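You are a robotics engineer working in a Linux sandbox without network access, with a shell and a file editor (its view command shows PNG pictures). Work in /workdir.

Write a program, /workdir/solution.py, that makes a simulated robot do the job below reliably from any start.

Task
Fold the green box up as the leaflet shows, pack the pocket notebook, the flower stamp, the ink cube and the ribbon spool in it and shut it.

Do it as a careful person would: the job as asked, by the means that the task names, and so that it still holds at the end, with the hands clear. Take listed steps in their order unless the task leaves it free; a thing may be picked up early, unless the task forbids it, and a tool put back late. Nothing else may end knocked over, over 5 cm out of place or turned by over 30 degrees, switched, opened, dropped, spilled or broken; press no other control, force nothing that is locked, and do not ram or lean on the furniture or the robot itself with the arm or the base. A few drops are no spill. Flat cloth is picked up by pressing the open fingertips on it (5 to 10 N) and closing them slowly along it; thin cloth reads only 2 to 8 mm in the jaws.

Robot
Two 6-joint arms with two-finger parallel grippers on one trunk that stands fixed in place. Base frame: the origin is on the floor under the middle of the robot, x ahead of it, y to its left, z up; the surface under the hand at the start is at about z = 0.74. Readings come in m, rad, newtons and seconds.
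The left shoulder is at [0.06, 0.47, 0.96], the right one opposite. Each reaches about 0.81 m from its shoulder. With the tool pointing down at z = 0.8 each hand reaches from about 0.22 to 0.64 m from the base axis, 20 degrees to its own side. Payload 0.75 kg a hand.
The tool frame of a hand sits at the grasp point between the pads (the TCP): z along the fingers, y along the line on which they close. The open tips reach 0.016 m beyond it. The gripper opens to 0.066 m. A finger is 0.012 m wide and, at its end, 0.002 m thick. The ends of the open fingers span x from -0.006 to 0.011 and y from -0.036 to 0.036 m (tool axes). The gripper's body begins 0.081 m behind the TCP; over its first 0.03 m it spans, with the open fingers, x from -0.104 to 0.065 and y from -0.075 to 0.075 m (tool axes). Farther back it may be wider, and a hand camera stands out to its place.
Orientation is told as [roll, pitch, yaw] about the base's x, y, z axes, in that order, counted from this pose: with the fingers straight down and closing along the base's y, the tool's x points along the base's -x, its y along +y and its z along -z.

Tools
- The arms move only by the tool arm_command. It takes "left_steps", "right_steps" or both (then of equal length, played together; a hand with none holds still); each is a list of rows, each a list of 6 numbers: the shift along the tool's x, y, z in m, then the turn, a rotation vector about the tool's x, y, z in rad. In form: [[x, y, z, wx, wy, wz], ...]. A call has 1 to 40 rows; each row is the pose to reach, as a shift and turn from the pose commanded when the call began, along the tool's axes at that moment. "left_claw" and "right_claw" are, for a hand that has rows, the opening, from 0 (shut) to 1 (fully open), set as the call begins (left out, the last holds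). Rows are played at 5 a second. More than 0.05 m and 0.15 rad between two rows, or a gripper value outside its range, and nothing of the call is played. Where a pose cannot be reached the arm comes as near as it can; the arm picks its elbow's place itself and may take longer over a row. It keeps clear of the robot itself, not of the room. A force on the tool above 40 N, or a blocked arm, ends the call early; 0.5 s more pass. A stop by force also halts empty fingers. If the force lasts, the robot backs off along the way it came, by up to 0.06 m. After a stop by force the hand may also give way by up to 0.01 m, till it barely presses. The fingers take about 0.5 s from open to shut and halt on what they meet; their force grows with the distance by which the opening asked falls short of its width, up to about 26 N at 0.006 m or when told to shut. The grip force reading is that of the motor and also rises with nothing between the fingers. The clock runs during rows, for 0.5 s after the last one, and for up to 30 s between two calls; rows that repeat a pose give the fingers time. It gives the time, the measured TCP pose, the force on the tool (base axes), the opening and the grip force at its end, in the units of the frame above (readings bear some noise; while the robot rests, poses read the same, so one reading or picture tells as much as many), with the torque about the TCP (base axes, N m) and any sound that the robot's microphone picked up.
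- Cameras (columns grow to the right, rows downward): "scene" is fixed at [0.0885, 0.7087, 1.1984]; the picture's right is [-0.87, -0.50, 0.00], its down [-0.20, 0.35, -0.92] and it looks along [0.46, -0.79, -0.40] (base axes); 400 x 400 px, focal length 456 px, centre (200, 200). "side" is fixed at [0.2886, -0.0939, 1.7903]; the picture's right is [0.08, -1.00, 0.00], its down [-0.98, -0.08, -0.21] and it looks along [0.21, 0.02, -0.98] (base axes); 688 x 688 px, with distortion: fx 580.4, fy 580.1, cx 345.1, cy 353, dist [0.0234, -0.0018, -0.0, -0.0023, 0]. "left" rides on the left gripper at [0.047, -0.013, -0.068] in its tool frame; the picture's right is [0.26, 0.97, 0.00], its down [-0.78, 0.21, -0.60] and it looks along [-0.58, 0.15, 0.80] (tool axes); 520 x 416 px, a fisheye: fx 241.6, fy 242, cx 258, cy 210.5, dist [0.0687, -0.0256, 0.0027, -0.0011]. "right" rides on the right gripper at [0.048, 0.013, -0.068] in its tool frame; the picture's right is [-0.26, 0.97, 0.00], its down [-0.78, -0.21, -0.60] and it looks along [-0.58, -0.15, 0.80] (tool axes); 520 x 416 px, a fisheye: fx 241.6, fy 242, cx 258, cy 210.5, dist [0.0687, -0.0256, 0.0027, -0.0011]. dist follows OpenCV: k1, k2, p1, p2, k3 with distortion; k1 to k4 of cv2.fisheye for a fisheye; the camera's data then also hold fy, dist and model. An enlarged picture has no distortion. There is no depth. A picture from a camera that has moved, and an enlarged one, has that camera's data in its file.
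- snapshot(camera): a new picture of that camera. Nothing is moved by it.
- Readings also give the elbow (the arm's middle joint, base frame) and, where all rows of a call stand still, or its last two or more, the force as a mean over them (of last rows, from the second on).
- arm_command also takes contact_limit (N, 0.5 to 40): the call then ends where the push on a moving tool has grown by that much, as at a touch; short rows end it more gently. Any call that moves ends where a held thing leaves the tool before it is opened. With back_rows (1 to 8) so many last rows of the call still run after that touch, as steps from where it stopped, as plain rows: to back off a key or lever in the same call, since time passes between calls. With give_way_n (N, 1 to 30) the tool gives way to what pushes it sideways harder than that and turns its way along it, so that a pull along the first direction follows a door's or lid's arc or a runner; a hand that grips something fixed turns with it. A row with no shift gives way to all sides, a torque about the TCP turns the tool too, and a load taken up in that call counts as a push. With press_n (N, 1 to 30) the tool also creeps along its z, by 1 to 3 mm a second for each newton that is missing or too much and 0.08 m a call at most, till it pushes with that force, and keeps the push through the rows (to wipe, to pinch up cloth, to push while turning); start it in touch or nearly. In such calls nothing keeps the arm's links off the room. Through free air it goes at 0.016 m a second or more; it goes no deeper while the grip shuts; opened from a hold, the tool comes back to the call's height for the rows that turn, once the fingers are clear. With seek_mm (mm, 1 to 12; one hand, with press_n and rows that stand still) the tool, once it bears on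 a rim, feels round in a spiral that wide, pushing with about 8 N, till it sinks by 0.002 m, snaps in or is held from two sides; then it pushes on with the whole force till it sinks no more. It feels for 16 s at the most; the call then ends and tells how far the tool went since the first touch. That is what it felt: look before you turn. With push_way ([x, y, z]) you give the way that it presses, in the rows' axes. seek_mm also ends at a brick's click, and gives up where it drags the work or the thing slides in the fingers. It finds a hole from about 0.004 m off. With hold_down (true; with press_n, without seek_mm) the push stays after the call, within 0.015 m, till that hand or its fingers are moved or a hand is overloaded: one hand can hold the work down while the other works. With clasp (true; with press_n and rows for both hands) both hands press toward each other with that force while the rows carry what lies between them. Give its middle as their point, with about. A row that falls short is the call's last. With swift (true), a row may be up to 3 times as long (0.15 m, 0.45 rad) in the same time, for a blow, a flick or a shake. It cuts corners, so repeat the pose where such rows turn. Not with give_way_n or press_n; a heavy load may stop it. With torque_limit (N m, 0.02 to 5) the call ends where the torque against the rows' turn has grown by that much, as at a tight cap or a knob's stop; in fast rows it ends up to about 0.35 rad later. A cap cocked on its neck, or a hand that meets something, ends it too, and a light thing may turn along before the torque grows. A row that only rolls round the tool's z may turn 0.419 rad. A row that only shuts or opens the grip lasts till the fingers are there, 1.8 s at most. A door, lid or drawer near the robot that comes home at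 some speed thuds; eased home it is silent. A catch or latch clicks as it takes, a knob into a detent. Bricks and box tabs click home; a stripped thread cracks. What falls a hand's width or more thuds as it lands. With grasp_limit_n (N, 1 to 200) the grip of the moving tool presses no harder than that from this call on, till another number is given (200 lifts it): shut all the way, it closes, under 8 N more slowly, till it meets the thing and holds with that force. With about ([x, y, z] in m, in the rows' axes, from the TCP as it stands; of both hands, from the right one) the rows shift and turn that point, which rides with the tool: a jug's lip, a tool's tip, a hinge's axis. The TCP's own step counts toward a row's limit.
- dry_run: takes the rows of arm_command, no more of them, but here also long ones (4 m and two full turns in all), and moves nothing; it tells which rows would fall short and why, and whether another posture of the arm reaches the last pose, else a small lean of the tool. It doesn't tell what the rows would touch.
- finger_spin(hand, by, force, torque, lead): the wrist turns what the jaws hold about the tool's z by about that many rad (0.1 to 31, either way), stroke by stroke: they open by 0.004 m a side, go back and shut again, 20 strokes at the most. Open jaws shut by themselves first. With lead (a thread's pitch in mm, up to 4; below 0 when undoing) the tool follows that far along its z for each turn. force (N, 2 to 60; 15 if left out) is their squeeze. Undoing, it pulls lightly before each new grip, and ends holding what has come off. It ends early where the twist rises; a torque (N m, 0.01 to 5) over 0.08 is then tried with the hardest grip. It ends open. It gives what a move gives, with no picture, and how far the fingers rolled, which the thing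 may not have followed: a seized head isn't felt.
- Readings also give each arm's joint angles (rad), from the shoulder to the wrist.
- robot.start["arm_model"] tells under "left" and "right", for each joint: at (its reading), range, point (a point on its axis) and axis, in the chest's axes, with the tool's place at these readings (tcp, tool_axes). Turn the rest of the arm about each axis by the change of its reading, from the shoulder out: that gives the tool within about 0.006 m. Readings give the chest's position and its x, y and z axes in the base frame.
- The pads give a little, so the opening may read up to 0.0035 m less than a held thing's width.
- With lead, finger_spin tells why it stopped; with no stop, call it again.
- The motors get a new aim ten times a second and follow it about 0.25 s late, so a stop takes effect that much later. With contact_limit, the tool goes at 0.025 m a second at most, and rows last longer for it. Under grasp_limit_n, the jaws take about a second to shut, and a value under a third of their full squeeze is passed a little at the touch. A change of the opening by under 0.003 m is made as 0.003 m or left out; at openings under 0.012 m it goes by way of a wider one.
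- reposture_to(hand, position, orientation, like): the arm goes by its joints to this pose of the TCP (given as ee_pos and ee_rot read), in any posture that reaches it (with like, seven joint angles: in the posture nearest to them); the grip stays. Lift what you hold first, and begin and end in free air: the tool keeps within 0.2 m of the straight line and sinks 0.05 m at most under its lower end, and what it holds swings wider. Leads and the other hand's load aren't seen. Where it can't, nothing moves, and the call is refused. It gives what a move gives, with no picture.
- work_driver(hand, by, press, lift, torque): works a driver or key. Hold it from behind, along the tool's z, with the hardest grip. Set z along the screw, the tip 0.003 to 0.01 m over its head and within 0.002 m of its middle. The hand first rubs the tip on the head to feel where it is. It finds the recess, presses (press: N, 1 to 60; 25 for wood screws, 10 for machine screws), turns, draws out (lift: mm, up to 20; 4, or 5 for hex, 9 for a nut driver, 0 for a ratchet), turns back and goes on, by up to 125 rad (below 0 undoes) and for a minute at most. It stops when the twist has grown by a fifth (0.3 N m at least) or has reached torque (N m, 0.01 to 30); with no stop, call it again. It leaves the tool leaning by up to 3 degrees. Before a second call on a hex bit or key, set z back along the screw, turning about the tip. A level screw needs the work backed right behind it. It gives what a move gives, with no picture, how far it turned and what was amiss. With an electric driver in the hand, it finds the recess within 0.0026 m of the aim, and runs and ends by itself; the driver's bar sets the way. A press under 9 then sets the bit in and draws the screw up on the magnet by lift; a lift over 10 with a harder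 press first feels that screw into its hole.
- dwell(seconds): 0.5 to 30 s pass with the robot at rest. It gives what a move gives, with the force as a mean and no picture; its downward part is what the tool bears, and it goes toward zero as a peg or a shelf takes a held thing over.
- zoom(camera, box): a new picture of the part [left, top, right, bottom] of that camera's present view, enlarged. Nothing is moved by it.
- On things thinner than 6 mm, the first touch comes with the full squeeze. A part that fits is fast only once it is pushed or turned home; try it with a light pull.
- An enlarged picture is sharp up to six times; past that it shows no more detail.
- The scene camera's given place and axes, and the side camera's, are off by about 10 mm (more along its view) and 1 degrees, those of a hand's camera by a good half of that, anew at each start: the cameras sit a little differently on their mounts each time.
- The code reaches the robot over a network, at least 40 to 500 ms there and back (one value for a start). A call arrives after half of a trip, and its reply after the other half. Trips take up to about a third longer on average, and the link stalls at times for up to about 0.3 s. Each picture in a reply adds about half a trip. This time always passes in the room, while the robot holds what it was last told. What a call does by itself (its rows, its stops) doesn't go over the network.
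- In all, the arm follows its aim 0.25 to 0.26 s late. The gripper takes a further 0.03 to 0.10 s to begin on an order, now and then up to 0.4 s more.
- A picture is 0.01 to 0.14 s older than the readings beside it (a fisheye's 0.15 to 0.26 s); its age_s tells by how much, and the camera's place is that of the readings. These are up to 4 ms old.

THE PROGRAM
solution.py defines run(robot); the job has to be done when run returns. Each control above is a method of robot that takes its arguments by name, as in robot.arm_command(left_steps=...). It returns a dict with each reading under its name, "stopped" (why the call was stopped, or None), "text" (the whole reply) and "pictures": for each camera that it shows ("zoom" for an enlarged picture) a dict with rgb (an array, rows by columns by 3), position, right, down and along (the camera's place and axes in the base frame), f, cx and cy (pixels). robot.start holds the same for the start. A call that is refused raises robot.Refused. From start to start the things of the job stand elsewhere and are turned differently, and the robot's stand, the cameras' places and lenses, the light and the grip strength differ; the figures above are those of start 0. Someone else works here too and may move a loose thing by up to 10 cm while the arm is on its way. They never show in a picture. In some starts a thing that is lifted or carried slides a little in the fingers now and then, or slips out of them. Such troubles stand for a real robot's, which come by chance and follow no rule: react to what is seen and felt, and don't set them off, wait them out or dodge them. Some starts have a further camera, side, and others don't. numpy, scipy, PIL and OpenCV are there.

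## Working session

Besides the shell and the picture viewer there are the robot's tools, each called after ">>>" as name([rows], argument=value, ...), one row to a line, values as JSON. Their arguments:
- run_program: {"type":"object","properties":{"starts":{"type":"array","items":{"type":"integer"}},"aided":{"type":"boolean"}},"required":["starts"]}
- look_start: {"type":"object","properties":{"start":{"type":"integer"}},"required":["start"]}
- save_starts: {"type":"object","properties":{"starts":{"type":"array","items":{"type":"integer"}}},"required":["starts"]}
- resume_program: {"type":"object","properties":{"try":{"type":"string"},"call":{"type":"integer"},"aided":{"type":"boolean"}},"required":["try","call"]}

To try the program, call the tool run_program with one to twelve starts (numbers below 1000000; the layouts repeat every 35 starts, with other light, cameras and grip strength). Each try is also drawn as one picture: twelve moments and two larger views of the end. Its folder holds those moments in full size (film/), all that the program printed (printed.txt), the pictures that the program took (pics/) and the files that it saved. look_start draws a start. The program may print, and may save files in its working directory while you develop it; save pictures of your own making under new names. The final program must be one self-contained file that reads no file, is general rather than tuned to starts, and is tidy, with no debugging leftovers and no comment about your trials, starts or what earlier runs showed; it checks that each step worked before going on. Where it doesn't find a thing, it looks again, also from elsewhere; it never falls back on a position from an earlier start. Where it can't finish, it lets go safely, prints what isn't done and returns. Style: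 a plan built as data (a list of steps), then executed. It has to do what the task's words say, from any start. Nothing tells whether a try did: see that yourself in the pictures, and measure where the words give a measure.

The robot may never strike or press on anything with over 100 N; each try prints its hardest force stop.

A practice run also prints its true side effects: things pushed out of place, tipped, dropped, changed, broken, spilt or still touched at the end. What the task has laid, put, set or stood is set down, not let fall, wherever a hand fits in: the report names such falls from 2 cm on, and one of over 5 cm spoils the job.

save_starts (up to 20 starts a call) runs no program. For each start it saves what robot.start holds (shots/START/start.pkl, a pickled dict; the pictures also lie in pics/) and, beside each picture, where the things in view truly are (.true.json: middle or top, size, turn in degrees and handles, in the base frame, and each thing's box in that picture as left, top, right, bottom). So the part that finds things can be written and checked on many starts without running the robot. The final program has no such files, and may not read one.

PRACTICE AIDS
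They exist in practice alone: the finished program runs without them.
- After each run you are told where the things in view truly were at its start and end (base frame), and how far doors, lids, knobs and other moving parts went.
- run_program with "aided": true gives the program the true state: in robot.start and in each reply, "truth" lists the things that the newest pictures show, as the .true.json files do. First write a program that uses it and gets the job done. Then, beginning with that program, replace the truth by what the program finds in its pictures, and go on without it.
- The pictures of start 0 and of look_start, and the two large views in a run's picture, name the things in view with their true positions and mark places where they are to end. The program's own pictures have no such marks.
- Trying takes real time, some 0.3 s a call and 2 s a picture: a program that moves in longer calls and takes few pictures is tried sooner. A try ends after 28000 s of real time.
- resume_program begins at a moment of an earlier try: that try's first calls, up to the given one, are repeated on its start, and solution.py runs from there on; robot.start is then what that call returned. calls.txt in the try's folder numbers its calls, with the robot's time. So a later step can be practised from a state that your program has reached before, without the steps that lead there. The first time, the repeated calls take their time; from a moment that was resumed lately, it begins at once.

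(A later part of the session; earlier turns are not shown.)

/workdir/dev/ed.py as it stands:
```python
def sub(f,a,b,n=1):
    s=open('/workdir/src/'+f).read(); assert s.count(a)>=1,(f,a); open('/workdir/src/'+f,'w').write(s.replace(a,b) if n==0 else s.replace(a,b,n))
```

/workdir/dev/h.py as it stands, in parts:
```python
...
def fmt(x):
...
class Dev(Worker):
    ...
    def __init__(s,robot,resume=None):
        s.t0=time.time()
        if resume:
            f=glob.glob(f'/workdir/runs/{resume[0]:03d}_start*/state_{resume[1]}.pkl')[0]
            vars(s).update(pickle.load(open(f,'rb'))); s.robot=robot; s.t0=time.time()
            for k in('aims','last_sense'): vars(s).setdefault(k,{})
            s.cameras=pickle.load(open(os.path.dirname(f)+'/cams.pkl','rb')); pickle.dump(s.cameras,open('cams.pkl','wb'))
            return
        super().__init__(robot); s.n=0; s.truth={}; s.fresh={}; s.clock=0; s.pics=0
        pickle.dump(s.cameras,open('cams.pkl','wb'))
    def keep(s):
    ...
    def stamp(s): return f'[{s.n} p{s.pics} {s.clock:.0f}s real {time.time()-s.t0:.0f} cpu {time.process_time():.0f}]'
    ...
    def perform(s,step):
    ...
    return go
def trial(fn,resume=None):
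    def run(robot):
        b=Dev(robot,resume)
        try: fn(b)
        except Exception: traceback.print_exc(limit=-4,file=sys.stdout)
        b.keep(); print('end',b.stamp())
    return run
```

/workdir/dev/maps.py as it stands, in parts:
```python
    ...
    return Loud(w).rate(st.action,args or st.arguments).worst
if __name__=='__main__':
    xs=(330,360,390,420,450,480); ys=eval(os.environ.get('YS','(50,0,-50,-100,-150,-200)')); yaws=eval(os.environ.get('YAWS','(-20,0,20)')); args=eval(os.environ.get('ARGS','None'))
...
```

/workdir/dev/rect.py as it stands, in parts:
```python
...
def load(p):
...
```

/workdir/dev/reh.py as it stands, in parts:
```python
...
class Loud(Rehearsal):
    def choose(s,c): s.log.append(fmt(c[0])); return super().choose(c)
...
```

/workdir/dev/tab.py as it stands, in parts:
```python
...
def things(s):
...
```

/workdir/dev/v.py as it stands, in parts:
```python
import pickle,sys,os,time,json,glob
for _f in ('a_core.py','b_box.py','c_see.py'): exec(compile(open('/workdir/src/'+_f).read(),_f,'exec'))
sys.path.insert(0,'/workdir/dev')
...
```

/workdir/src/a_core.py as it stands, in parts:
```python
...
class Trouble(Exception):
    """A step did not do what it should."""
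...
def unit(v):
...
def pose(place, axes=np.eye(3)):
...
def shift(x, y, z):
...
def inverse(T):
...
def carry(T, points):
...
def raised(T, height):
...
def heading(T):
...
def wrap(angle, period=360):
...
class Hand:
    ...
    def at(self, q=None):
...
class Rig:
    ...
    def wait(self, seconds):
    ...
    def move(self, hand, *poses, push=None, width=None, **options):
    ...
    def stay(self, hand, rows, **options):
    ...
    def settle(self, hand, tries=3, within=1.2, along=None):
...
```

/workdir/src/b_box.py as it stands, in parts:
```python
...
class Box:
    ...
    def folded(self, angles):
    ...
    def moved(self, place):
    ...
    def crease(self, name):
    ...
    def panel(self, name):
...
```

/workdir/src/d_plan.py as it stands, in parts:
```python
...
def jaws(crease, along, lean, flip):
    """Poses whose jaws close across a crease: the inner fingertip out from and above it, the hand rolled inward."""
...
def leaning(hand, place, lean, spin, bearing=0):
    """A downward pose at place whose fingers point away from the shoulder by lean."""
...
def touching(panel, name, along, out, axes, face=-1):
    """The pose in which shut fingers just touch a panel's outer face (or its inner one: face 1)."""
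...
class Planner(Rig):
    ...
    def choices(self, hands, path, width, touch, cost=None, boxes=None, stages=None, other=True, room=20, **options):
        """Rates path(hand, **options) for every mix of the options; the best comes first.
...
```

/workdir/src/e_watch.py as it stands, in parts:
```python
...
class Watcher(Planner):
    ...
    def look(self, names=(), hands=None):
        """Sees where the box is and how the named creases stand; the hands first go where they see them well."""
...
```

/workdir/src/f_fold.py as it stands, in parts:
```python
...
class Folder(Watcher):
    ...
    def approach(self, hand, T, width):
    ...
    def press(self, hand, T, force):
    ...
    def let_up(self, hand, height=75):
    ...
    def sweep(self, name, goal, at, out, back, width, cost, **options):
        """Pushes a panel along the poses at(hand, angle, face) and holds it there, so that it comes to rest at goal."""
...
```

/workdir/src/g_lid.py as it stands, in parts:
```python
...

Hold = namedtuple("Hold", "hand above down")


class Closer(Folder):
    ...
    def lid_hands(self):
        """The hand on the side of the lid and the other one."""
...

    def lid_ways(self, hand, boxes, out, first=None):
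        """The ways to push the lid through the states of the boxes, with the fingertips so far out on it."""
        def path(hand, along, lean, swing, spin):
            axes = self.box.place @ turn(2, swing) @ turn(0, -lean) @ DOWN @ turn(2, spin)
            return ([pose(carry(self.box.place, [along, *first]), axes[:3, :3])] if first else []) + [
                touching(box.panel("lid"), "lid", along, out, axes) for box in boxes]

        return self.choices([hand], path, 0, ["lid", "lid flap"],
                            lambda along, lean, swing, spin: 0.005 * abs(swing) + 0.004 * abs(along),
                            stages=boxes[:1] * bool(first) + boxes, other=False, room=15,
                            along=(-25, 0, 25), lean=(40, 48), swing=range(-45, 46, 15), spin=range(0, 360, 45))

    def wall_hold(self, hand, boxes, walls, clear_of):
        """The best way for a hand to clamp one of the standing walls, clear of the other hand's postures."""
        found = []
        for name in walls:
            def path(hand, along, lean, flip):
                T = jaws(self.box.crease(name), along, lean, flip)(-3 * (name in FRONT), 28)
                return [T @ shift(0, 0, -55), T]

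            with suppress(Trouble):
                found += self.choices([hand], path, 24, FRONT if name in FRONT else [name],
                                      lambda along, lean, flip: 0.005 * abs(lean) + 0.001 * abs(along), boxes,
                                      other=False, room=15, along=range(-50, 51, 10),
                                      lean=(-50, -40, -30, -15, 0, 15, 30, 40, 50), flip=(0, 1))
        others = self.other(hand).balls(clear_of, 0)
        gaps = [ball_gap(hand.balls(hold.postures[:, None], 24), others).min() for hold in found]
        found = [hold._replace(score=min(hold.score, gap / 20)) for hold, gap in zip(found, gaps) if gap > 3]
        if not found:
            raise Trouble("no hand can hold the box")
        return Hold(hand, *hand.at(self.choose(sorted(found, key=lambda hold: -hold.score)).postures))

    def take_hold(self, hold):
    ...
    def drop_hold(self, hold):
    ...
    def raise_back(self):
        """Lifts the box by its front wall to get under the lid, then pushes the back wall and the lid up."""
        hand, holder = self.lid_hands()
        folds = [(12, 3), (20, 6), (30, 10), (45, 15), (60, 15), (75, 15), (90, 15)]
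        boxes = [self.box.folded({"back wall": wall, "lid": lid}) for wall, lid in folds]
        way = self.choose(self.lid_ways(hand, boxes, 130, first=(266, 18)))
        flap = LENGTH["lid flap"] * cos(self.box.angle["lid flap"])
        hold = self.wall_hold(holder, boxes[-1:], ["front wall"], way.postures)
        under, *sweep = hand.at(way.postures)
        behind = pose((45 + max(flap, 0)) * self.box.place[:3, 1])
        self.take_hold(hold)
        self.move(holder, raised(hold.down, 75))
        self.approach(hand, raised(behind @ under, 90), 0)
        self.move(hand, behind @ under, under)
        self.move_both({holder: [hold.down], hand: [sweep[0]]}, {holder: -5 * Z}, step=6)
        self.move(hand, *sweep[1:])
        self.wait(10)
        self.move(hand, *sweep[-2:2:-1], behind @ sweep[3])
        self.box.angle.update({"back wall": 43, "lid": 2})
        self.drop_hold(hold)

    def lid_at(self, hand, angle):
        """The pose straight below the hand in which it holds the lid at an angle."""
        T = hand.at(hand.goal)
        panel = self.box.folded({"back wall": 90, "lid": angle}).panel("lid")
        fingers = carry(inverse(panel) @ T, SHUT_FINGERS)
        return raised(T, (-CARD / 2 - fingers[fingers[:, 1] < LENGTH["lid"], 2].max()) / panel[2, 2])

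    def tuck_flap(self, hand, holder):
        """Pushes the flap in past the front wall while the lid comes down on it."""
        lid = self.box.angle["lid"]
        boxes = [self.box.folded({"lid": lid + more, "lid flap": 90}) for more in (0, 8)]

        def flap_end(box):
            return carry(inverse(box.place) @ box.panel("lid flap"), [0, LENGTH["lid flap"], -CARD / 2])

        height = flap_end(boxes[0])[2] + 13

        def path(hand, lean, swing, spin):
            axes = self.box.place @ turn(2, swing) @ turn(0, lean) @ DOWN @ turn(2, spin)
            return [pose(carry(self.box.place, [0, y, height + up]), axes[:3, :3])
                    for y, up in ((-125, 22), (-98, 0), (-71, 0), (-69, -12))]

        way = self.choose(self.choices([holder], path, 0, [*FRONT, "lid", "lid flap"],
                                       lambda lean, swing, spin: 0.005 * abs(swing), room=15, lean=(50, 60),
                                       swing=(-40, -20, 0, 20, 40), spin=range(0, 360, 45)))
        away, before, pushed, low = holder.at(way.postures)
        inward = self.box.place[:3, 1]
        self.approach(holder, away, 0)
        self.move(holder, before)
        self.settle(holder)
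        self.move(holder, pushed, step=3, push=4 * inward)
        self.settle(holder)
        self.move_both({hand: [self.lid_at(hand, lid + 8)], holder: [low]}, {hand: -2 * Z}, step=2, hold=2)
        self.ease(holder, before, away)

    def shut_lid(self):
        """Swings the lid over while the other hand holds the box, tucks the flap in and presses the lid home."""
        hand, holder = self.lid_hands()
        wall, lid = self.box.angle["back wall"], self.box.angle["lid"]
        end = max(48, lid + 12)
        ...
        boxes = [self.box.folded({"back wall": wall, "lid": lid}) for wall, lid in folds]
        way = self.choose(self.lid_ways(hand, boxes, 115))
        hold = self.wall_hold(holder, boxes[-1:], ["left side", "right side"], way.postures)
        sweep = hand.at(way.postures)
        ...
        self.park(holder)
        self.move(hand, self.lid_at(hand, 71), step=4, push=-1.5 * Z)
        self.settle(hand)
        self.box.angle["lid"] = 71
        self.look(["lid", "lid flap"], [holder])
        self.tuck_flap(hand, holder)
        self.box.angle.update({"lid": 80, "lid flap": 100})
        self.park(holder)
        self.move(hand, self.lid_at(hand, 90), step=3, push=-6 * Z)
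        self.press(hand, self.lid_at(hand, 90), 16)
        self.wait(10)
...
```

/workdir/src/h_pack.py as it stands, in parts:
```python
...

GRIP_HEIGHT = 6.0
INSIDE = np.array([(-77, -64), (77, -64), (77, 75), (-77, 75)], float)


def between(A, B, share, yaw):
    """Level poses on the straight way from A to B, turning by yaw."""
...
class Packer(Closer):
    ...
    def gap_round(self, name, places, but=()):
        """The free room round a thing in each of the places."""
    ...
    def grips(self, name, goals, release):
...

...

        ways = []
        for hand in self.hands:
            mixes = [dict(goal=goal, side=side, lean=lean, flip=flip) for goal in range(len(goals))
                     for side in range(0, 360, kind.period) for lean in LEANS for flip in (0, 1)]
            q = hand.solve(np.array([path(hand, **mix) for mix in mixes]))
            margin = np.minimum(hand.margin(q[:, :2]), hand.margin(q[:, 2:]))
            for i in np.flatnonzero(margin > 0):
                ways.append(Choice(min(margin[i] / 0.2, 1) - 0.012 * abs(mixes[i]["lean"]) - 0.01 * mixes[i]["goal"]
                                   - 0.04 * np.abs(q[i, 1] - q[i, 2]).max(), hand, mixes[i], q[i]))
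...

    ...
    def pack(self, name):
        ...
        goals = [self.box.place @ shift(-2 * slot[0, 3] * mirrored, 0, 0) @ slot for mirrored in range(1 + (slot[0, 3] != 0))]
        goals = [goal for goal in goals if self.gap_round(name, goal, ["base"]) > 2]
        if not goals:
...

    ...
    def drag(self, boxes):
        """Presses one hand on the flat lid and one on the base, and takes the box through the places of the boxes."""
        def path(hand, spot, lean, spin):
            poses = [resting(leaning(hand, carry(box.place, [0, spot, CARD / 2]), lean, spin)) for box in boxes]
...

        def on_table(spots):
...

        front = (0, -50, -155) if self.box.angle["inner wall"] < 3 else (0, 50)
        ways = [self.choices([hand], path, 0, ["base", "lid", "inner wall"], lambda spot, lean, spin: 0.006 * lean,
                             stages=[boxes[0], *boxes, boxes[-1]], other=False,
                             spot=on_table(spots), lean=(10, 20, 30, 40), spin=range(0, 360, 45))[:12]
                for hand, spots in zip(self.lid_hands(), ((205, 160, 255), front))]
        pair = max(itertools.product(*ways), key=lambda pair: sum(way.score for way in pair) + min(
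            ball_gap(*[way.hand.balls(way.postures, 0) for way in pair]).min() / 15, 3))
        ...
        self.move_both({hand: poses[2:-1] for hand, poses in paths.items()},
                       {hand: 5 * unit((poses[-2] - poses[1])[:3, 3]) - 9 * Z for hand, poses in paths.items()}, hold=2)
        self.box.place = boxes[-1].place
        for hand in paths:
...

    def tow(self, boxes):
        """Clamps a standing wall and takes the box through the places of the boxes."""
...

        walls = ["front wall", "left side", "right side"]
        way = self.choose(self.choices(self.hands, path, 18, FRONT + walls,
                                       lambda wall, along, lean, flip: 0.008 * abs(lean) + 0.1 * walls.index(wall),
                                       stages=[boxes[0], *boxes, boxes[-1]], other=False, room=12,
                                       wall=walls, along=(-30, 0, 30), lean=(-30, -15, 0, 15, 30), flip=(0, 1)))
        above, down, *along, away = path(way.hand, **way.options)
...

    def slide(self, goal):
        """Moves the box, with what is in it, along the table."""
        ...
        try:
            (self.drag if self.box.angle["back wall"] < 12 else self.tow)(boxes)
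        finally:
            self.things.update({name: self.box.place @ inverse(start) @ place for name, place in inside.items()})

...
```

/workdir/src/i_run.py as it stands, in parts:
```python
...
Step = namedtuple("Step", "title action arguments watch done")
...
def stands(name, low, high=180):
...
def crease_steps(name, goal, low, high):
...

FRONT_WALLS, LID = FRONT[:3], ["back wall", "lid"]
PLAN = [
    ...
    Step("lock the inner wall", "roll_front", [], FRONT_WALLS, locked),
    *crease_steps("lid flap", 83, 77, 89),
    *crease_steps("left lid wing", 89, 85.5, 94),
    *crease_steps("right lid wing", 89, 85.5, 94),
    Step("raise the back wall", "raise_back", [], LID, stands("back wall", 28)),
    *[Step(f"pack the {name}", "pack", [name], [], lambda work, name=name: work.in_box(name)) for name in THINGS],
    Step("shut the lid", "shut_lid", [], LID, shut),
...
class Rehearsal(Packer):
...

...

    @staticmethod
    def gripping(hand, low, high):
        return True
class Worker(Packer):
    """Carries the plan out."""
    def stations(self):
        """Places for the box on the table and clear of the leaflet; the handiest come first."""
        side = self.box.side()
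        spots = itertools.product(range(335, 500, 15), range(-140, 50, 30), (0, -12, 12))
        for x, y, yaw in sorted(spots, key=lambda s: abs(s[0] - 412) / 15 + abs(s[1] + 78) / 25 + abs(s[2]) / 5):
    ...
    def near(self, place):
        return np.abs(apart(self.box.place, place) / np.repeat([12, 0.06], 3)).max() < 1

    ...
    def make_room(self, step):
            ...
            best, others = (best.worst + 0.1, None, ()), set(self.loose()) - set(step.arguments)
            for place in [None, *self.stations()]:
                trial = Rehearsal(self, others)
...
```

```bash
cd /workdir; ls runs/090_start0 | grep state | tr '\n' ' '; grep "^#" runs/090_start0/printed.txt; python3 - <<'E'
import sys; sys.path.insert(0,'dev')
from ed import sub
# drag: wide baseline, lead
sub('h_pack.py','''        front = (0, -50, -155) if self.box.angle["inner wall"] < 3 else (0, 50)
        ways = [self.choices([hand], path, 0, ["base", "lid", "inner wall"], lambda spot, lean, spin: 0.006 * lean,
                             stages=[boxes[0], *boxes, boxes[-1]], other=False,
                             spot=on_table(spots), lean=(10, 20, 30, 40), spin=range(0, 360, 45))[:12]
                for hand, spots in zip(self.lid_hands(), ((205, 160, 255), front))]
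''','''        creep = CREEP * (inverse(boxes[0].place) @ boxes[-1].place)[1, 3]
        front = (-160 - min(creep, 0), -100, -50, 0) if self.box.angle["inner wall"] < 3 else (0, 50)
        back = (305 - 45 * (self.box.angle["lid flap"] > 3) - max(creep, 0), 205, 160)
        ways = [self.choices([hand], path, 0, [*FRONT, "lid", "lid flap"],
                             lambda spot, lean, spin: 0.006 * lean + 0.002 * abs(spot - spots[0]),
                             stages=[boxes[0], *boxes, boxes[-1]], other=False,
                             spot=on_table(spots), lean=(10, 20, 30, 40), spin=range(0, 360, 45))[:12]
                for hand, spots in zip(self.lid_hands(), (back, front))]
''')
sub('h_pack.py','''        """Presses one hand on the flat lid and one on the base, and takes the box through the places of the boxes."""
''','''        """Presses a hand on each end of the lying box and takes it through the places of the boxes."""
        first, last = boxes[0].place, boxes[-1].place
        boxes = [*boxes, self.box.moved(between(first, last, 1 + CREEP, wrap(heading(last) - heading(first))))]

''')
sub('h_pack.py','''        creep = CREEP * (inverse(boxes[0].place) @ boxes[-1].place)[1, 3]''','''        creep = 1.5 * CREEP * (inverse(first) @ last)[1, 3]''')
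sub('h_pack.py','''{hand: 5 * unit((poses[-2] - poses[1])[:3, 3]) - 9 * Z for hand, poses in paths.items()}, hold=2)
        self.box.place = boxes[-1].place''','''{hand: 8 * unit((poses[-2] - poses[1])[:3, 3]) - 9 * Z for hand, poses in paths.items()}, hold=2)
        self.box.place = last''')
sub('h_pack.py','GRIP_HEIGHT = 6.0\n','GRIP_HEIGHT = 6.0\nCREEP = 0.2  # the share of their way by which fingertips slide on card that they drag\n')
sub('h_pack.py','if self.gap_round(name, goal, ["base"]) > 2]','if self.gap_round(name, goal, ["base"]) > 0]')
sub('i_run.py','np.repeat([12, 0.06], 3)','np.repeat([15, 0.09], 3)')
sub('i_run.py','range(335, 500, 15)','range(335, 490, 25)')
sub('i_run.py','for place in [None, *self.stations()]:','for place in [None, *itertools.islice(self.stations(), 80)]:')
sub('i_run.py','''    *crease_steps("lid flap", 83, 77, 89),
    *crease_steps("left lid wing", 89, 85.5, 94),
    *crease_steps("right lid wing", 89, 85.5, 94),
    Step("raise the back wall", "raise_back", [], LID, stands("back wall", 28)),
''','''    Step("fold the back wall up", "raise_back", [], LID, stands("back wall", 28)),
    Step("lay the lid back on the table", "lay_back", [], LID, lambda work: sum(map(work.box.angle.get, LID)) < 8),
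    *crease_steps("left lid wing", 93, 90.5, 98),
    *crease_steps("right lid wing", 93, 90.5, 98),
    *crease_steps("lid flap", 82, 76, 86),
    Step("raise the lid again", "raise_back", [], LID, stands("back wall", 28)),
''')
sub('g_lid.py','along=range(-50, 51, 10)','along=range(-60, 61, 10)')
sub('g_lid.py','''    def lid_at(self''','''    def lay_back(self):
        """Presses the raised lid back on the table, where its wings and flap can be folded."""
        hand, holder = self.lid_hands()
        boxes = [self.box.folded({name: share * self.box.angle[name] for name in LID}) for share in np.linspace(1, 0, 6)]

        def path(hand, along, lean, spin):
            axes = leaning(hand, carry(self.box.place, [along, 200, 0]), lean, spin)
            poses = [touching(box.panel("lid"), "lid", along, 70, axes, 1) for box in boxes]
            return [raised(poses[0], 50), *poses]

        way = self.choose(self.choices([hand], path, 0, LID, lambda along, lean, spin: 0.01 * abs(lean) + 0.003 * abs(along),
                                       stages=boxes[:1] + boxes, other=False, room=15,
                                       along=(-25, 0, 25), lean=(-10, 0, 10, 20), spin=range(0, 360, 45)))
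        hold = self.wall_hold(holder, boxes[:1], ["front wall"], way.postures)
        above, *down = hand.at(way.postures)
        self.take_hold(hold)
        self.stay(holder, 2, push=-6 * Z)
        self.approach(hand, above, 0)
        self.move(hand, *down, step=8)
        self.press(hand, down[-1], 8)
        self.wait(10)
        self.box.angle.update(boxes[-1].angle)
        self.let_up(hand)
        self.drop_hold(hold)

    def lid_at(self''')
sub('g_lid.py','Hold = namedtuple("Hold", "hand above down")\n','Hold = namedtuple("Hold", "hand above down")\nLID, WINGS = ["back wall", "lid"], ["left lid wing", "right lid wing"]\n')
sub('i_run.py','FRONT_WALLS, LID = FRONT[:3], ["back wall", "lid"]','FRONT_WALLS = FRONT[:3]')
sub('g_lid.py','["left side", "right side"], way.postures)','["front wall", "left side", "right side"], way.postures)')
sub('g_lid.py','''        self.move(hand, self.lid_at(hand, 71), step=4, push=-1.5 * Z)
        self.settle(hand)
        self.box.angle["lid"] = 71
        self.look(["lid", "lid flap"], [holder])
''','''        self.lower_lid(hand, 70, 1.5)
        self.look(["lid", "lid flap"], [holder])
''')
sub('g_lid.py','''        self.move(hand, self.lid_at(hand, 90), step=3, push=-6 * Z)
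''','''        self.lower_lid(hand, 90, 6)
''')
sub('g_lid.py','''    def tuck_flap(self''','''    def lower_lid(self, hand, angle, force):
        """Takes the lid down in short stretches and makes sure that it follows."""
        start = self.box.angle["lid"]
        hand.trim = np.zeros(6)
        for self.box.angle["lid"] in np.linspace(start, angle, int(abs(angle - start) / 6) + 2)[1:]:
            self.move(hand, self.lid_at(hand, self.box.angle["lid"]), step=4, push=-force * Z)
            if self.miss(hand)[2] < -13:
                raise Trouble("the lid catches on a wall")
        self.keep_still(hand)

    def tuck_flap(self''')
sub('a_core.py','''    @staticmethod
    def miss(hand''','''    def keep_still(self, hand):
        """Takes away the lead against friction, under which a waiting arm would creep on."""
        hand.way, hand.trim = np.zeros(6), np.zeros(6)
        self.stay(hand, 1)

    @staticmethod
    def miss(hand''')
sub('g_lid.py','''        self.move(hand, *sweep[1:])
        self.settle(hand)
        self.box.angle.update(boxes[-1].angle)''','''        self.move(hand, *sweep[1:])
        self.keep_still(hand)
        self.box.angle.update(boxes[-1].angle)''')
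E
python3 dev/reh.py | cut -c1-200 | tail -18
```

```text
state_1039.pkl state_1083.pkl state_707.pkl state_825.pkl state_857.pkl state_898.pkl state_968.pkl #13 lift the lid flap [707 p144 1140s real 180 cpu 12]
#14 fold the lid flap [825 p172 1342s real 314 cpu 31]
#15 lift the left lid wing [857 p179 1396s real 370 cpu 37]
#16 fold the left lid wing [898 p189 1470s real 443 cpu 44]
#17 lift the right lid wing [968 p203 1606s real 583 cpu 63]
#18 fold the right lid wing [1039 p220 1724s real 670 cpu 76]Traceback (most recent call last):
  File "/workdir/dev/reh.py", line 19, in <module>
    t=time.time(); r=Loud(w).rate(st.action,st.arguments); print(f'{st.title}: {r.worst:.2f} {time.time()-t:.1f}s',r.log)
                     ~~~~~~~~~~~~^^^^^^^^^^^^^^^^^^^^^^^^
  File "/workdir/dev/reh.py", line 13, in rate
    try: getattr(s,a)(*args)
         ~~~~~~~~~~~~^^^^^^^
  File "e_watch.py", line 124, in survey
AttributeError: 'Loud' object has no attribute 'cameras'
```

```bash
cd /workdir; cat > dev/reh.py <<'E'
import sys; sys.path.insert(0,'/workdir/dev')
from h import *
import h as H
def state(run,call):
    S=pickle.load(open(glob.glob(f'/workdir/runs/{run:03d}_start*/state_{call}.pkl')[0] if isinstance(run,int) else f'/workdir/runs/{run}/state_{call}.pkl','rb')); w=Worker.__new__(Worker); vars(w).update(S); w.robot=w.cameras=None
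    w.truth=w.fresh={}
    for k in('aims','last_sense'): vars(w).setdefault(k,{})
    return w
def base_state():
    w=state(78,78)
    for hand in w.hands: hand.offsets*=0; hand.base=np.eye(4)
    return w
class Loud(Rehearsal):
    def choose(s,c): s.log.append(fmt(c[0])); return super().choose(c)
    def rate(s,a,args):
        s.log=[]
        try: getattr(s,a)(*args)
        except Trouble as t: s.worst=-1.; s.log.append(str(t))
        return s
if __name__=='__main__':
    w=state(sys.argv[1] if '_' in sys.argv[1] else int(sys.argv[1]),int(sys.argv[2]))
    for st in PLAN[int(sys.argv[3]):int(sys.argv[4]) if len(sys.argv)>4 else None]:
        t=time.time(); r=Loud(w).rate(st.action,st.arguments); print(f'{PLAN.index(st)} {st.title}: {r.worst:.2f} {time.time()-t:.1f}s',r.log)
        w.box,w.things=r.box,r.things
E
python3 dev/reh.py 90 707 13 | cut -c1-200
python3 - <<'E'
s=open('/workdir/dev/h.py').read()
s=s.replace('''        b=Dev(robot,resume)
        try: fn(b)
        except Exception: traceback.print_exc(limit=-4,file=sys.stdout)
        b.keep(); print('end',b.stamp())''','''        out=sys.stdout
        if quiet: sys.stdout=open('log.txt','w',buffering=1)
        b=Dev(robot,resume)
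        try: fn(b)
        except Exception: traceback.print_exc(limit=-4,file=sys.stdout)
        b.keep(); print('end',b.stamp()); sys.stdout=out''').replace('def trial(fn,resume=None):','def trial(fn,resume=None,quiet=False):')
open('/workdir/dev/h.py','w').write(s)
E
```

```text
13 fold the back wall up: 0.33 0.6s ['l 0.33 al=-25,le=48,sw=30,sp=135', 'r 1.00 al=0,le=0,fl=0']
14 lay the lid back on the table: 0.54 0.3s ['l 0.54 al=-25,le=20,sp=315', 'r 1.00 al=0,le=0,fl=0']
15 lift the left lid wing: -1.00 0.1s ['no posture reaches the work']
16 fold the left lid wing: 0.18 0.6s ['l 0.18 al=20,le=10,sp=270', 'r 0.72 sp=(-20, 15),le=40,sp=90,be=30']
17 lift the right lid wing: -1.00 0.1s ['no posture reaches the work']
18 fold the right lid wing: -1.00 0.1s ['no posture reaches the work']
19 lift the lid flap: -1.00 0.1s ['no posture reaches the work']
20 fold the lid flap: -1.00 0.2s ['no posture reaches the work']
21 raise the lid again: 0.33 0.6s ['l 0.33 al=-25,le=48,sw=30,sp=135', 'r 1.00 al=0,le=0,fl=0']
22 pack the pocket notebook: -1.00 0.0s ['no grip takes the pocket notebook where it belongs']
23 pack the ribbon spool: 0.98 0.2s ['r 0.98 go=0,si=300,le=0,fl=0']
24 pack the flower stamp: -1.00 0.0s ['no grip takes the flower stamp where it belongs']
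25 pack the ink cube: 0.97 0.2s ['r 0.97 go=0,si=0,le=0,fl=0']
26 shut the lid: 0.69 0.6s ['l 0.70 al=-25,le=48,sw=30,sp=135', 'r 0.69 al=40,le=40,fl=1', 'r 1.00 le=50,sw=0,sp=0']
```

```bash
cd /workdir; cat > solution.py <<'E'
import sys; sys.path.insert(0,'/workdir/dev')
from h import *
def go(b):
    for i in range(13,22):
        if not b.perform(PLAN[i]): return
    b.keep(); print('before shut',b.n)
    b.probe=['front wall','lid','back wall','lid flap','left lid wing','right lid wing']
    b.shut_lid(); b.probe=None; b.look(LID)
run=trial(go,(90,707))
E
```

```text
(no output)
```

>>> resume_program(try="090_start0", call=707, aided=true)

```text
start 0: the program ran to its end; ended at 1595 s after 239 calls; force stops 5, the hardest at 47 N; side effects: none; picture: runs/099_start0/film.png
truly, at the start (base frame, m): green box middle [0.487, -0.109, 0.741], turned -1.0 degrees; pocket notebook middle [0.627, 0.297, 0.748], turned -35.0 degrees; green box inside top [0.487, -0.107, 0.743], turned -1.0 degrees; flower stamp middle [0.43, 0.277, 0.75], turned 10.0 degrees; ink cube middle [0.37, -0.438, 0.75], turned -88.0 degrees; ribbon spool middle [0.558, -0.429, 0.749], turned -169.0 degrees; green box left front ear middle [0.376, -0.215, 0.741], turned to -0.0 degrees (shut 90.0, open 0.0); green box left side middle [0.377, -0.108, 0.741], turned to 0.0 degrees (shut 90.0, open 0.0); green box front wall middle [0.486, -0.214, 0.741], turned to -0.0 degrees (shut 90.0, open 0.0); green box wall top middle [0.486, -0.241, 0.741], turned to -0.0 degrees (shut 90.0, open 0.0); green box inner wall middle [0.485, -0.268, 0.741], turned to 0.0 degrees (shut 90.0, open 0.0); green box left lid wing middle [0.39, 0.101, 0.741], turned to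 0.0 degrees (shut 90.0, open 0.0); green box left back ear middle [0.379, -0.003, 0.741], turned to 0.0 degrees (shut 90.0, open 0.0); green box back wall middle [0.489, -0.004, 0.741], turned to -0.0 degrees (shut 90.0, open 0.0); green box right front ear middle [0.596, -0.218, 0.741], turned to -0.0 degrees (shut 90.0, open 0.0); green box lid middle [0.49, 0.096, 0.741], turned to 0.0 degrees (shut 90.0, open 0.0)
truly, at the end (base frame, m): green box middle [0.416, -0.002, 0.741], turned -4.0 degrees; pocket notebook middle [0.627, 0.297, 0.748], turned -35.0 degrees; green box inside top [0.416, -0.001, 0.743], turned -4.0 degrees; flower stamp middle [0.387, 0.492, 0.75], turned 0.0 degrees; ink cube middle [0.37, -0.438, 0.75], turned -88.0 degrees; ribbon spool middle [0.558, -0.429, 0.749], turned -169.0 degrees; green box lid flap middle [0.433, 0.251, 0.877], turned to 1.3 degrees (shut 90.0, open 0.0); green box left lid wing middle [0.328, 0.185, 0.82], turned to 0.8 degrees (shut 90.0, open 0.0); green box lid middle [0.428, 0.176, 0.818], turned to -0.8 degrees (shut 90.0, open 0.0); green box left side middle [0.33, 0.003, 0.765], turned to 90.2 degrees (shut 90.0, open 0.0); green box left back ear middle [0.361, 0.08, 0.765], turned to 88.1 degrees (shut 90.0, open 0.0); green box inner wall middle [0.41, -0.089, 0.788], turned to 77.8 degrees (shut 90.0, open 0.0); green box left front ear middle [0.354, -0.078, 0.765], turned to 87.6 degrees (shut 90.0, open 0.0); green box wall top middle [0.409, -0.112, 0.782], turned to 44.6 degrees (shut 90.0, open 0.0); green box back wall middle [0.423, 0.097, 0.756], turned to 38.8 degrees (shut 90.0, open 0.0); green box front wall middle [0.41, -0.098, 0.76], turned to 52.3 degrees (shut 90.0, open 0.0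)
truly, parts that move: green box left front ear turns from 90 (shut) to 0 (open) degrees: -0 at the start, -0 to 107.5 on the way, 87.6 at the end; green box left side turns from 90 (shut) to 0 (open) degrees: 0 at the start, 0 to 90.6 on the way, 90.2 at the end; green box front wall turns from 90 (shut) to 0 (open) degrees: -0 at the start, -0 to 90.7 on the way, 52.3 at the end; green box wall top turns from 90 (shut) to 0 (open) degrees: -0 at the start, -0 to 88.9 on the way, 44.6 at the end; green box inner wall turns from 90 (shut) to 0 (open) degrees: 0 at the start, 0 to 136.6 on the way, 77.8 at the end; green box left lid wing turns from 90 (shut) to 0 (open) degrees: 0 at the start, 0 to 0.9 on the way, 0.8 at the end; green box left back ear turns from 90 (shut) to 0 (open) degrees: 0 at the start, 0 to 88.6 on the way, 88.1 at the end; green box back wall turns from 90 (shut) to 0 (open) degrees: -0 at the start, -1.3 to 44.9 on the way, 38.8 at the end
4/88 fw=17/53 wt=-7/47 iw=49/75 bw=-1/42 lid=1/-0
  way 798 l 1.00 al=0,le=40,sw=0,sp=90
  way 798 r 1.00 al=0,le=0,fl=0
While trying to fold the back wall up: the box has been moved.
  look 819 (398,-33,-4.7) err(0.4,-0.6,0.2) lfe=26/87 wt=-6/47 iw=121/75 bw=41/41 lid=0/0
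#14 lay the lid back on the table [821 p175 1369s real 246 cpu 62]
  way 821 l 1.00 al=0,le=0,sp=0
  way 821 r 1.00 al=0,le=0,fl=0
  TEXT 830 stopped in row 2 (right hand): the force on the tool passed its limit at 43 N (the readings are from after the stop)
While trying to lay the lid back on the table: the arm stopped in row 2 (right hand): the force on the tool passed its limit at 43 N.
  look 844 (400,-25,-4.4) err(-0.0,-0.6,0.2) lfe=26/88 wt=-6/44 iw=120/79 bw=40/40 lid=-0/-0
  way 846 l 1.00 al=0,le=0,sp=0
  way 846 r 1.00 al=0,le=0,fl=0
  TEXT 855 stopped in row 2 (right hand): the force on the tool passed its limit at 47 N (the readings are from after the stop)
While trying to lay the lid back on the table: the arm stopped in row 2 (right hand): the force on the tool passed its limit at 47 N.
  look 869 (403,-18,-4.0) err(0.5,-0.7,0.2) lfe=25/88 fw=19/52 wt=-6/44 iw=121/78 bw=39/39 lid=0/-1
  way 871 l 1.00 al=0,le=0,sp=0
  way 871 r 1.00 al=0,le=0,fl=0
  TEXT 880 stopped in row 2 (right hand): the force on the tool passed its limit at 42 N (the readings are from after the stop)
While trying to lay the lid back on the table: the arm stopped in row 2 (right hand): the force on the tool passed its limit at 42 N.
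  look 894 (407,-10,-3.6) err(0.1,-0.8,0.2) lfe=24/88 fw=20/52 wt=-7/45 iw=121/77 bw=38/39 lid=0/-1
  way 896 l 1.00 al=0,le=0,sp=0
  way 896 r 1.00 al=0,le=0,fl=0
  TEXT 905 stopped in row 2 (right hand): the force on the tool passed its limit at 46 N (the readings are from after the stop)
While trying to lay the lid back on the table: the arm stopped in row 2 (right hand): the force on the tool passed its limit at 46 N.
  look 919 (411,-5,-3.3) err(0.7,-0.6,0.2) lfe=24/88 fw=22/52 wt=-7/46 iw=121/77 bw=38/39 lid=0/-1
  way 921 l 1.00 al=0,le=0,sp=0
  way 921 r 1.00 al=0,le=0,fl=0
  TEXT 930 stopped in row 2 (right hand): the force on the tool passed its limit at 42 N (the readings are from after the stop)
While trying to lay the lid back on the table: the arm stopped in row 2 (right hand): the force on the tool passed its limit at 42 N.
  look 944 (414,3,-2.7) err(0.5,-0.6,0.2) lfe=23/88 fw=22/52 wt=-7/45 iw=121/78 bw=38/39 lid=-0/-1
end [946 p220 1588s real 434 cpu 118]
```

```bash
cd /workdir; head -24 runs/099_start0/printed.txt | cut -c1-220; head -75 runs/099_start0/trace.txt | grep -v "visit\|anchor\|travel" | cut -c1-150; head -12 runs/090_start0/printed.txt | cut -c1-200
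```

```text
#13 fold the back wall up [707 p144 1140s real 0 cpu 1]
  aside flower stamp
  way 707 l 0.97 go=0,si=180,le=0,fl=1
  things 712 fs(430,279,8.2) err(-0.0,1.0,-1)
  things 723 fs(387,493,0.7) err(0.2,1.0,1)
  slide (410,-80,0.0)
  way 723 l 0.00 sp=205,le=20,sp=0
  way 723 r 0.94 sp=0,le=10,sp=0
  look 753 (399,-69,-8.0) err(-0.4,-0.0,0.1) 
  way 753 l 1.00 al=0,le=40,sw=0,sp=90
  way 753 r 1.00 al=0,le=0,fl=0
  look 780 (409,82,6.7) err(0.8,73.0,11.5) rs=96/90 ls=67/90 rfe=-1/88 rbe=-20/87 lbe=-4/88 fw=17/54 wt=-7/47 iw=49/75 bw=2/45 lid=0
While trying to fold the back wall up: the box does not look as it should.
  look 796 (400,-32,-4.6) err(0.9,-35.1,-1.6) ls=85/90 lfe=98/88 rbe=32/87 lbe=104/88 fw=17/53 wt=-7/47 iw=49/75 bw=-1/42 lid=1/-0
  way 798 l 1.00 al=0,le=40,sw=0,sp=90
  way 798 r 1.00 al=0,le=0,fl=0
While trying to fold the back wall up: the box has been moved.
  look 819 (398,-33,-4.7) err(0.4,-0.6,0.2) lfe=26/87 wt=-6/47 iw=121/75 bw=41/41 lid=0/0
#14 lay the lid back on the table [821 p175 1369s real 246 cpu 62]
  way 821 l 1.00 al=0,le=0,sp=0
  way 821 r 1.00 al=0,le=0,fl=0
  TEXT 830 stopped in row 2 (right hand): the force on the tool passed its limit at 43 N (the readings are from after the stop)
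While trying to lay the lid back on the table: the arm stopped in row 2 (right hand): the force on the tool passed its limit at 43 N.
  look 844 (400,-25,-4.4) err(-0.0,-0.6,0.2) lfe=26/88 wt=-6/44 iw=120/79 bw=40/40 lid=-0/-0
713 1152s put:130<put_aside:169 | l* [-246 333 28] m[-1 -1 -1] F[3 -1 3] w60 g0
714 1153s settle:355<put:131 | l* [-246 334 28] m[-1 0 -1] F[-9 -1 2] w60 g0
715 1154s settle:355<put:131 | l* [-245 334 29] m[1 1 0] F[-8 -1 2] w60 g0
716 1156s put:132<put_aside:169 | l* [-245 335 4] m[0 1 -1] F[0 0 3] w60 g0
717 1159s put:136<put_aside:169 | l* [-245 335 3] m[0 1 -1] F[-1 0 4] w37 g21
718 1162s put:142<put_aside:169 | l* [-391 497 18] m[0 0 -1] F[7 4 -6] w37 g21
719 1163s put:146<put_aside:169 | l* [-391 497 13] m[0 0 0] F[1 1 3] w37 g20
720 1165s set_down:111<put:148 | l* [-392 497 4] m[-1 0 -1] F[3 2 5] w37 g20
721 1166s set_down:113<put:148 | l* [-393 496 3] m[-2 -1 -2] F[-1 0 1] w55 g0
722 1168s set_down:114<put:148 | l* [-392 497 74] m[-1 -1 -1] F[-1 0 -6] w55 g0
733 1185s drag:199<slide:235 | l* [-1 204 7] m[-1 -1 -1] F[2 -1 2] w0 g20 | r [-2 -1 76] m[-2 -1 -1] F[-2 -4 -1] w0 g20
734 1187s press:30<drag:200 | l* [-1 204 2] m[-1 -1 -1] F[9 -1 9] w0 g20 | r [-2 -1 77] m[-2 -1 -1] F[-1 -3 -1] w0 g21
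735 1188s press:31<drag:200 | l* [-1 204 2] m[-1 -1 -1] F[-9 2 8] w0 g20 | r [-2 -1 77] m[-2 -1 -1] F[-1 -2 -2] w0 g21
736 1189s press:32<drag:200 | l* [-1 204 2] m[-1 -1 -1] F[-5 0 12] w0 g20 | r [-2 0 77] m[-2 0 0] F[-1 -3 -1] w0 g20
737 1190s drag:199<slide:235 | l [-1 204 2] m[-1 -1 -1] F[-5 0 11] w0 g21 | r* [-1 0 7] m[-1 0 -1] F[1 2 3] w0 g21
738 1192s press:30<drag:200 | l [-1 204 2] m[-1 -1 -1] F[-3 1 12] w0 g20 | r* [-2 -1 3] m[-2 -1 0] F[-2 -3 7] w0 g21
739 1193s press:31<drag:200 | l [-1 204 2] m[-1 -1 -1] F[-1 0 10] w0 g20 | r* [-2 -1 2] m[-2 -1 0] F[2 3 13] w0 g20
740 1194s press:32<drag:200 | l [-1 204 2] m[-1 -1 -1] F[-1 0 11] w0 g20 | r* [-2 -1 2] m[-2 -1 0] F[-2 -1 13] w0 g21
741 1200s drag:201<slide:235 | l* [-211 188 2] m[-2 9 -1] F[11 2 12] w0 g21 | r* [-92 12 3] m[-5 -2 1] F[5 4 9] w0 g20
742 1201s let_up:35<drag:205 | l* [-35 215 3] m[-2 1 0] F[4 -4 -4] w0 g20 | r [-16 10 3] m[-5 1 0] F[7 0 10] w0 g21
743 1202s let_up:36<drag:205 | l* [-35 213 76] m[-2 0 -2] F[0 1 -6] w0 g20 | r [-17 10 3] m[-5 1 0] F[6 0 9] w0 g20
744 1203s let_up:35<drag:205 | l [-35 213 77] m[-2 0 -1] F[1 0 -7] w0 g20 | r* [-15 10 3] m[-3 0 1] F[1 3 -3] w0 g20
745 1205s let_up:36<drag:205 | l [-35 213 78] m[-2 0 0] F[1 -1 -6] w0 g20 | r* [-14 9 76] m[-2 0 -1] F[0 0 -6] w0 g20
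761 1227s take_hold:52<raise_back:76 | r* [0 -79 28] m[0 -1 0] F[1 2 3] w24 g0
762 1228s take_hold:54<raise_back:76 | r* [-1 -79 27] m[-1 -1 -1] F[1 2 5] w8 g26
763 1230s raise_back:77<perform:184 | r* [-2 -80 101] m[-2 -2 -2] F[0 1 -6] w8 g26
766 1239s raise_back:79<perform:184 | l* [9 291 16] m[9 25 -2] F[-7 11 4] w0 g20 | r [11 -91 104] m[11 -13 1] F[3 -4 -2] w10 g25
767 1242s raise_back:80<perform:184 | l* [8 285 3] m[8 21 -1] F[-7 11 6] w0 g21 | r* [9 -99 27] m[9 -20 -1] F[1 -11 21] w8 g26
768 1249s raise_back:81<perform:184 | l* [1 53 172] m[1 1 -1] F[-10 9 0] w0 g21 | r [9 -92 27] m[9 -14 -1] F[1 -8 12] w8 g26
769 1259s raise_back:82<perform:184 | l [2 52 173] m[2 0 -1] F[-5 4 0] w0 g20 | r [9 -91 27] m[9 -13 -1] F[1 -7 12] w8 g26
770 1264s raise_back:83<perform:184 | l* [0 271 140] m[0 -1 0] F[10 -3 -4] w0 g20 | r [9 -91 27] m[9 -12 -1] F[0 -5 12] w8 g26
771 1266s drop_hold:59<raise_back:85 | l [0 271 141] m[0 -1 0] F[10 -1 -4] w0 g21 | r* [-2 -81 24] m[-2 -3 -4] F[-2 -2 3] w24 g0
772 1267s drop_hold:60<raise_back:85 | l [-1 271 141] m[-1 -1 0] F[8 -2 -4] w0 g20 | r* [-1 -80 81] m[-1 -1 -2] F[-1 0 -4] w24 g1
782 1302s let_go:163<perform:175 | r* [-62 -116 165] m[0 1 1] F[2 3 0] w66 g0
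783 1304s let_go:163<perform:175 | r* [-81 -138 198] m[-1 0 -2] F[8 7 -1] w66 g0
807 1352s let_go:163<perform:175 | r* [1 -80 82] m[0 0 0] F[5 5 0] w31 g0
  way 597 r 0.88 le=-15,fl=0
  599 (416,-73,-2.0) fw=47 wt=4 iw=70 r [ 10 397 381] miss[-0 -1 -2] F[-1 0 -5] w66 g0
  way 600 l 0.88 sp=(36, 45),le=30,sp=90,be=0
  602 (416,-73,-2.0) fw=47 wt=4 iw=70 l [ -35 -127  77] miss[ 1 -0 -0] F[-1 2 3] w0 g20
  608 (416,-73,-1.9) fw=47 iw=70 l [ -35 -128  6] miss[ 1 -1 -1] F[ 3 -5 4] w0 g20
  610 (416,-73,-1.9) fw=47 iw=70 l [ -36 -127  6] miss[ 0 -0 -2] F[ 7 -8 3] w0 g21
  612 (416,-73,-1.9) fw=47 iw=70 l [ -35 -126  8] miss[ 1 1 -0] F[-0 1 -6] w0 g20
  614 (416,-73,-2.0) fw=47 iw=70 l [ -35 -127  1] miss[ 1 -0 -1] F[ 6 -7 5] w0 g20
  616 (416,-73,-2.0) fw=47 iw=70 l [ -35 -126  1] miss[ 1 0 -2] F[ 6 -6 8] w0 g20
  618 (416,-73,-2.0) fw=47 iw=70 l [ -35 -126  0] miss[ 1 0 -2] F[-0 1 15] w0 g21
  620 (417,-73,-2.1) fw=47 wt=4 iw=70 r [-38 54 90] miss[ 2 -1 -0] F[-2 -0 2] w66 g0
  623 (417,-73,-2.1) fw=47 wt=4 iw=70 r [-39  9 44] miss[ 2 0 -1] F[9 4 3] w66 g0
```

```bash
cd /workdir; python3 - <<'E'
import sys; sys.path.insert(0,'dev')
from ed import sub
sub('g_lid.py','''    def lid_ways(self, hand, boxes, out, first=None):
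        """The ways to push the lid through the states of the boxes, with the fingertips so far out on it."""''','''    def lid_ways(self, hand, boxes, name, out, first=None):
        """The ways to push the lid through the states of the boxes, with the fingertips so far out on a panel."""''')
sub('g_lid.py','touching(box.panel("lid"), "lid", along, out, axes) for box in boxes]','touching(box.panel(name), name, along, out, axes) for box in boxes]')
sub('g_lid.py','''        way = self.choose(self.lid_ways(hand, boxes, 130, first=(266, 18)))
        flap = LENGTH["lid flap"] * cos(self.box.angle["lid flap"])
''','''        last = "lid" if self.box.angle["lid flap"] > 45 else "lid flap"
        way = self.choose(self.lid_ways(hand, boxes, last, LENGTH[last] - 23, (CREASE[last][1, 3] + LENGTH[last] - 16, 18)))
''')
sub('g_lid.py','behind = pose((45 + max(flap, 0)) * self.box.place[:3, 1])','behind = pose(50 * self.box.place[:3, 1])')
sub('g_lid.py','self.lid_ways(hand, boxes, 115)','self.lid_ways(hand, boxes, "lid", 115)')
sub('h_pack.py','''        walls = ["front wall", "left side", "right side"]
        way''','''        walls = [name for name in WALLS if 84 < self.box.angle[name] < 102]
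        way''')
sub('h_pack.py','''            (self.drag if self.box.angle["back wall"] < 12 else self.tow)(boxes)
''','''            ways = []
            with suppress(Trouble):
                ways = self.tow_ways(boxes)
            if ways and ways[0].score > 0.3 or self.box.angle["back wall"] > 12:
                self.tow(boxes)
            else:
                self.drag(boxes)
''')
sub('g_lid.py','["front wall", "left side", "right side"], way.postures)','WALLS, way.postures)')
sub('g_lid.py','LID, WINGS = ["back wall", "lid"], ["left lid wing", "right lid wing"]\n','WALLS, LID, WINGS = ["front wall", "left side", "right side"], ["back wall", "lid"], ["left lid wing", "right lid wing"]\n')
s=open('src/h_pack.py').read()
a=s.index('    def tow(self'); b=s.index('    def slide(self')
s=s[:a]+'''    def tow_ways(self, boxes):
        """The ways to clamp a standing wall and to take the box through the places of the boxes."""
        def path(hand, wall, along, lean, flip):
            poses = [jaws(box.crease(wall), along, lean, flip)(-3 * (wall in FRONT), 30) for box in boxes]
            return [poses[0] @ shift(0, 0, -55), *poses, poses[-1] @ shift(0, 0, -55)]

        with suppress(Trouble):
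            return self.choices(self.hands, path, 18, FRONT + WALLS,
                                lambda wall, along, lean, flip: 0.008 * abs(lean) + 0.001 * abs(along) + 0.1 * (wall in FRONT),
                                stages=[boxes[0], *boxes, boxes[-1]], other=False, room=12,
                                wall=[name for name in WALLS if 84 < self.box.angle[name] < 102],
                                along=(-30, 0, 30, 55), lean=(-30, -15, 0, 15, 30), flip=(0, 1))

    def tow(self, way, goal):
        above, down, *along, away = way.hand.at(way.postures)
        self.take_hold(Hold(way.hand, above, down))
        self.move(way.hand, *[raised(T, 1.5) for T in along], step=8, swing=2, hold=2)
        self.settle(way.hand, 1, 3)
        self.box.place = goal
        self.drop_hold(Hold(way.hand, away, along[-1]))

'''+s[b:]
a=s.index('            ways = []\n            with suppress(Trouble):\n                ways = self.tow_ways'); b=s.index('        finally:\n            self.things.update')
s=s[:a]+'''            ways, lying = self.tow_ways(boxes), self.box.angle["back wall"] < 12
            if ways and (ways[0].score > 0.3 or not lying):
                self.tow(self.choose(ways), goal)
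            elif lying:
                self.drag(boxes)
            else:
                raise Trouble("no hand can tow the box")
'''+s[b:]
s=s.replace('0.001 * abs(along) + 0.1 * (wall in FRONT),','0.001 * abs(along) - 0.1 * (wall in FRONT),').replace('along=(-30, 0, 30, 55), lean','along=(-30, 0, 30), lean')
open('src/h_pack.py','w').write(s)
E
python3 - <<'E'
import sys; sys.path.insert(0,'/workdir/dev')
from reh import *
w=state(90,707)
r=Loud(w); r.things.pop('flower stamp'); r=r.rate('slide',[shift(410,-80,w.box.place[2,3])]); print(r.worst,r.log); w.box,w.things=r.box,r.things
for st in PLAN[13:22]+PLAN[26:]:
        t=time.time(); r=Loud(w).rate(st.action,st.arguments); print(f'{PLAN.index(st)} {st.title}: {r.worst:.2f} {time.time()-t:.1f}s',r.log)
        w.box,w.things=r.box,r.things
E
```

```text
1.0 ['r 1.10 wa=front wall,al=0,le=0,fl=0']
13 fold the back wall up: 1.00 0.7s ['l 1.00 al=0,le=40,sw=0,sp=0', 'r 1.00 al=0,le=0,fl=0']
14 lay the lid back on the table: 1.00 0.3s ['l 1.00 al=0,le=0,sp=0', 'r 1.00 al=0,le=0,fl=0']
15 lift the left lid wing: -1.00 0.1s ['l 1.00 al=0,le=0,fl=0', "the left lid wing hangs over the table's edge"]
16 fold the left lid wing: 0.25 0.9s ['l 0.25 al=40,le=0,sp=270', 'r 0.88 sp=(20, 15),le=30,sp=180,be=30']
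17 lift the right lid wing: 0.97 0.1s ['l 0.97 al=-30,le=0,fl=1']
18 fold the right lid wing: 0.92 0.7s ['l 0.93 al=-20,le=0,sp=225', 'r 0.92 sp=(-45, 15),le=20,sp=225,be=0']
19 lift the lid flap: 1.00 0.2s ['l 1.00 al=0,le=0,fl=0']
20 fold the lid flap: 0.92 0.6s ['l 1.00 al=0,le=0,sp=0', 'r 0.92 sp=(-45, 15),le=20,sp=135,be=30']
21 raise the lid again: 0.86 0.6s ['l 1.00 al=0,le=40,sw=0,sp=0', 'r 0.86 al=-60,le=-15,fl=1']
26 shut the lid: 0.74 0.7s ['l 1.00 al=0,le=40,sw=0,sp=0', 'r 0.74 al=60,le=40,fl=0', 'r 1.00 le=50,sw=0,sp=0']
```

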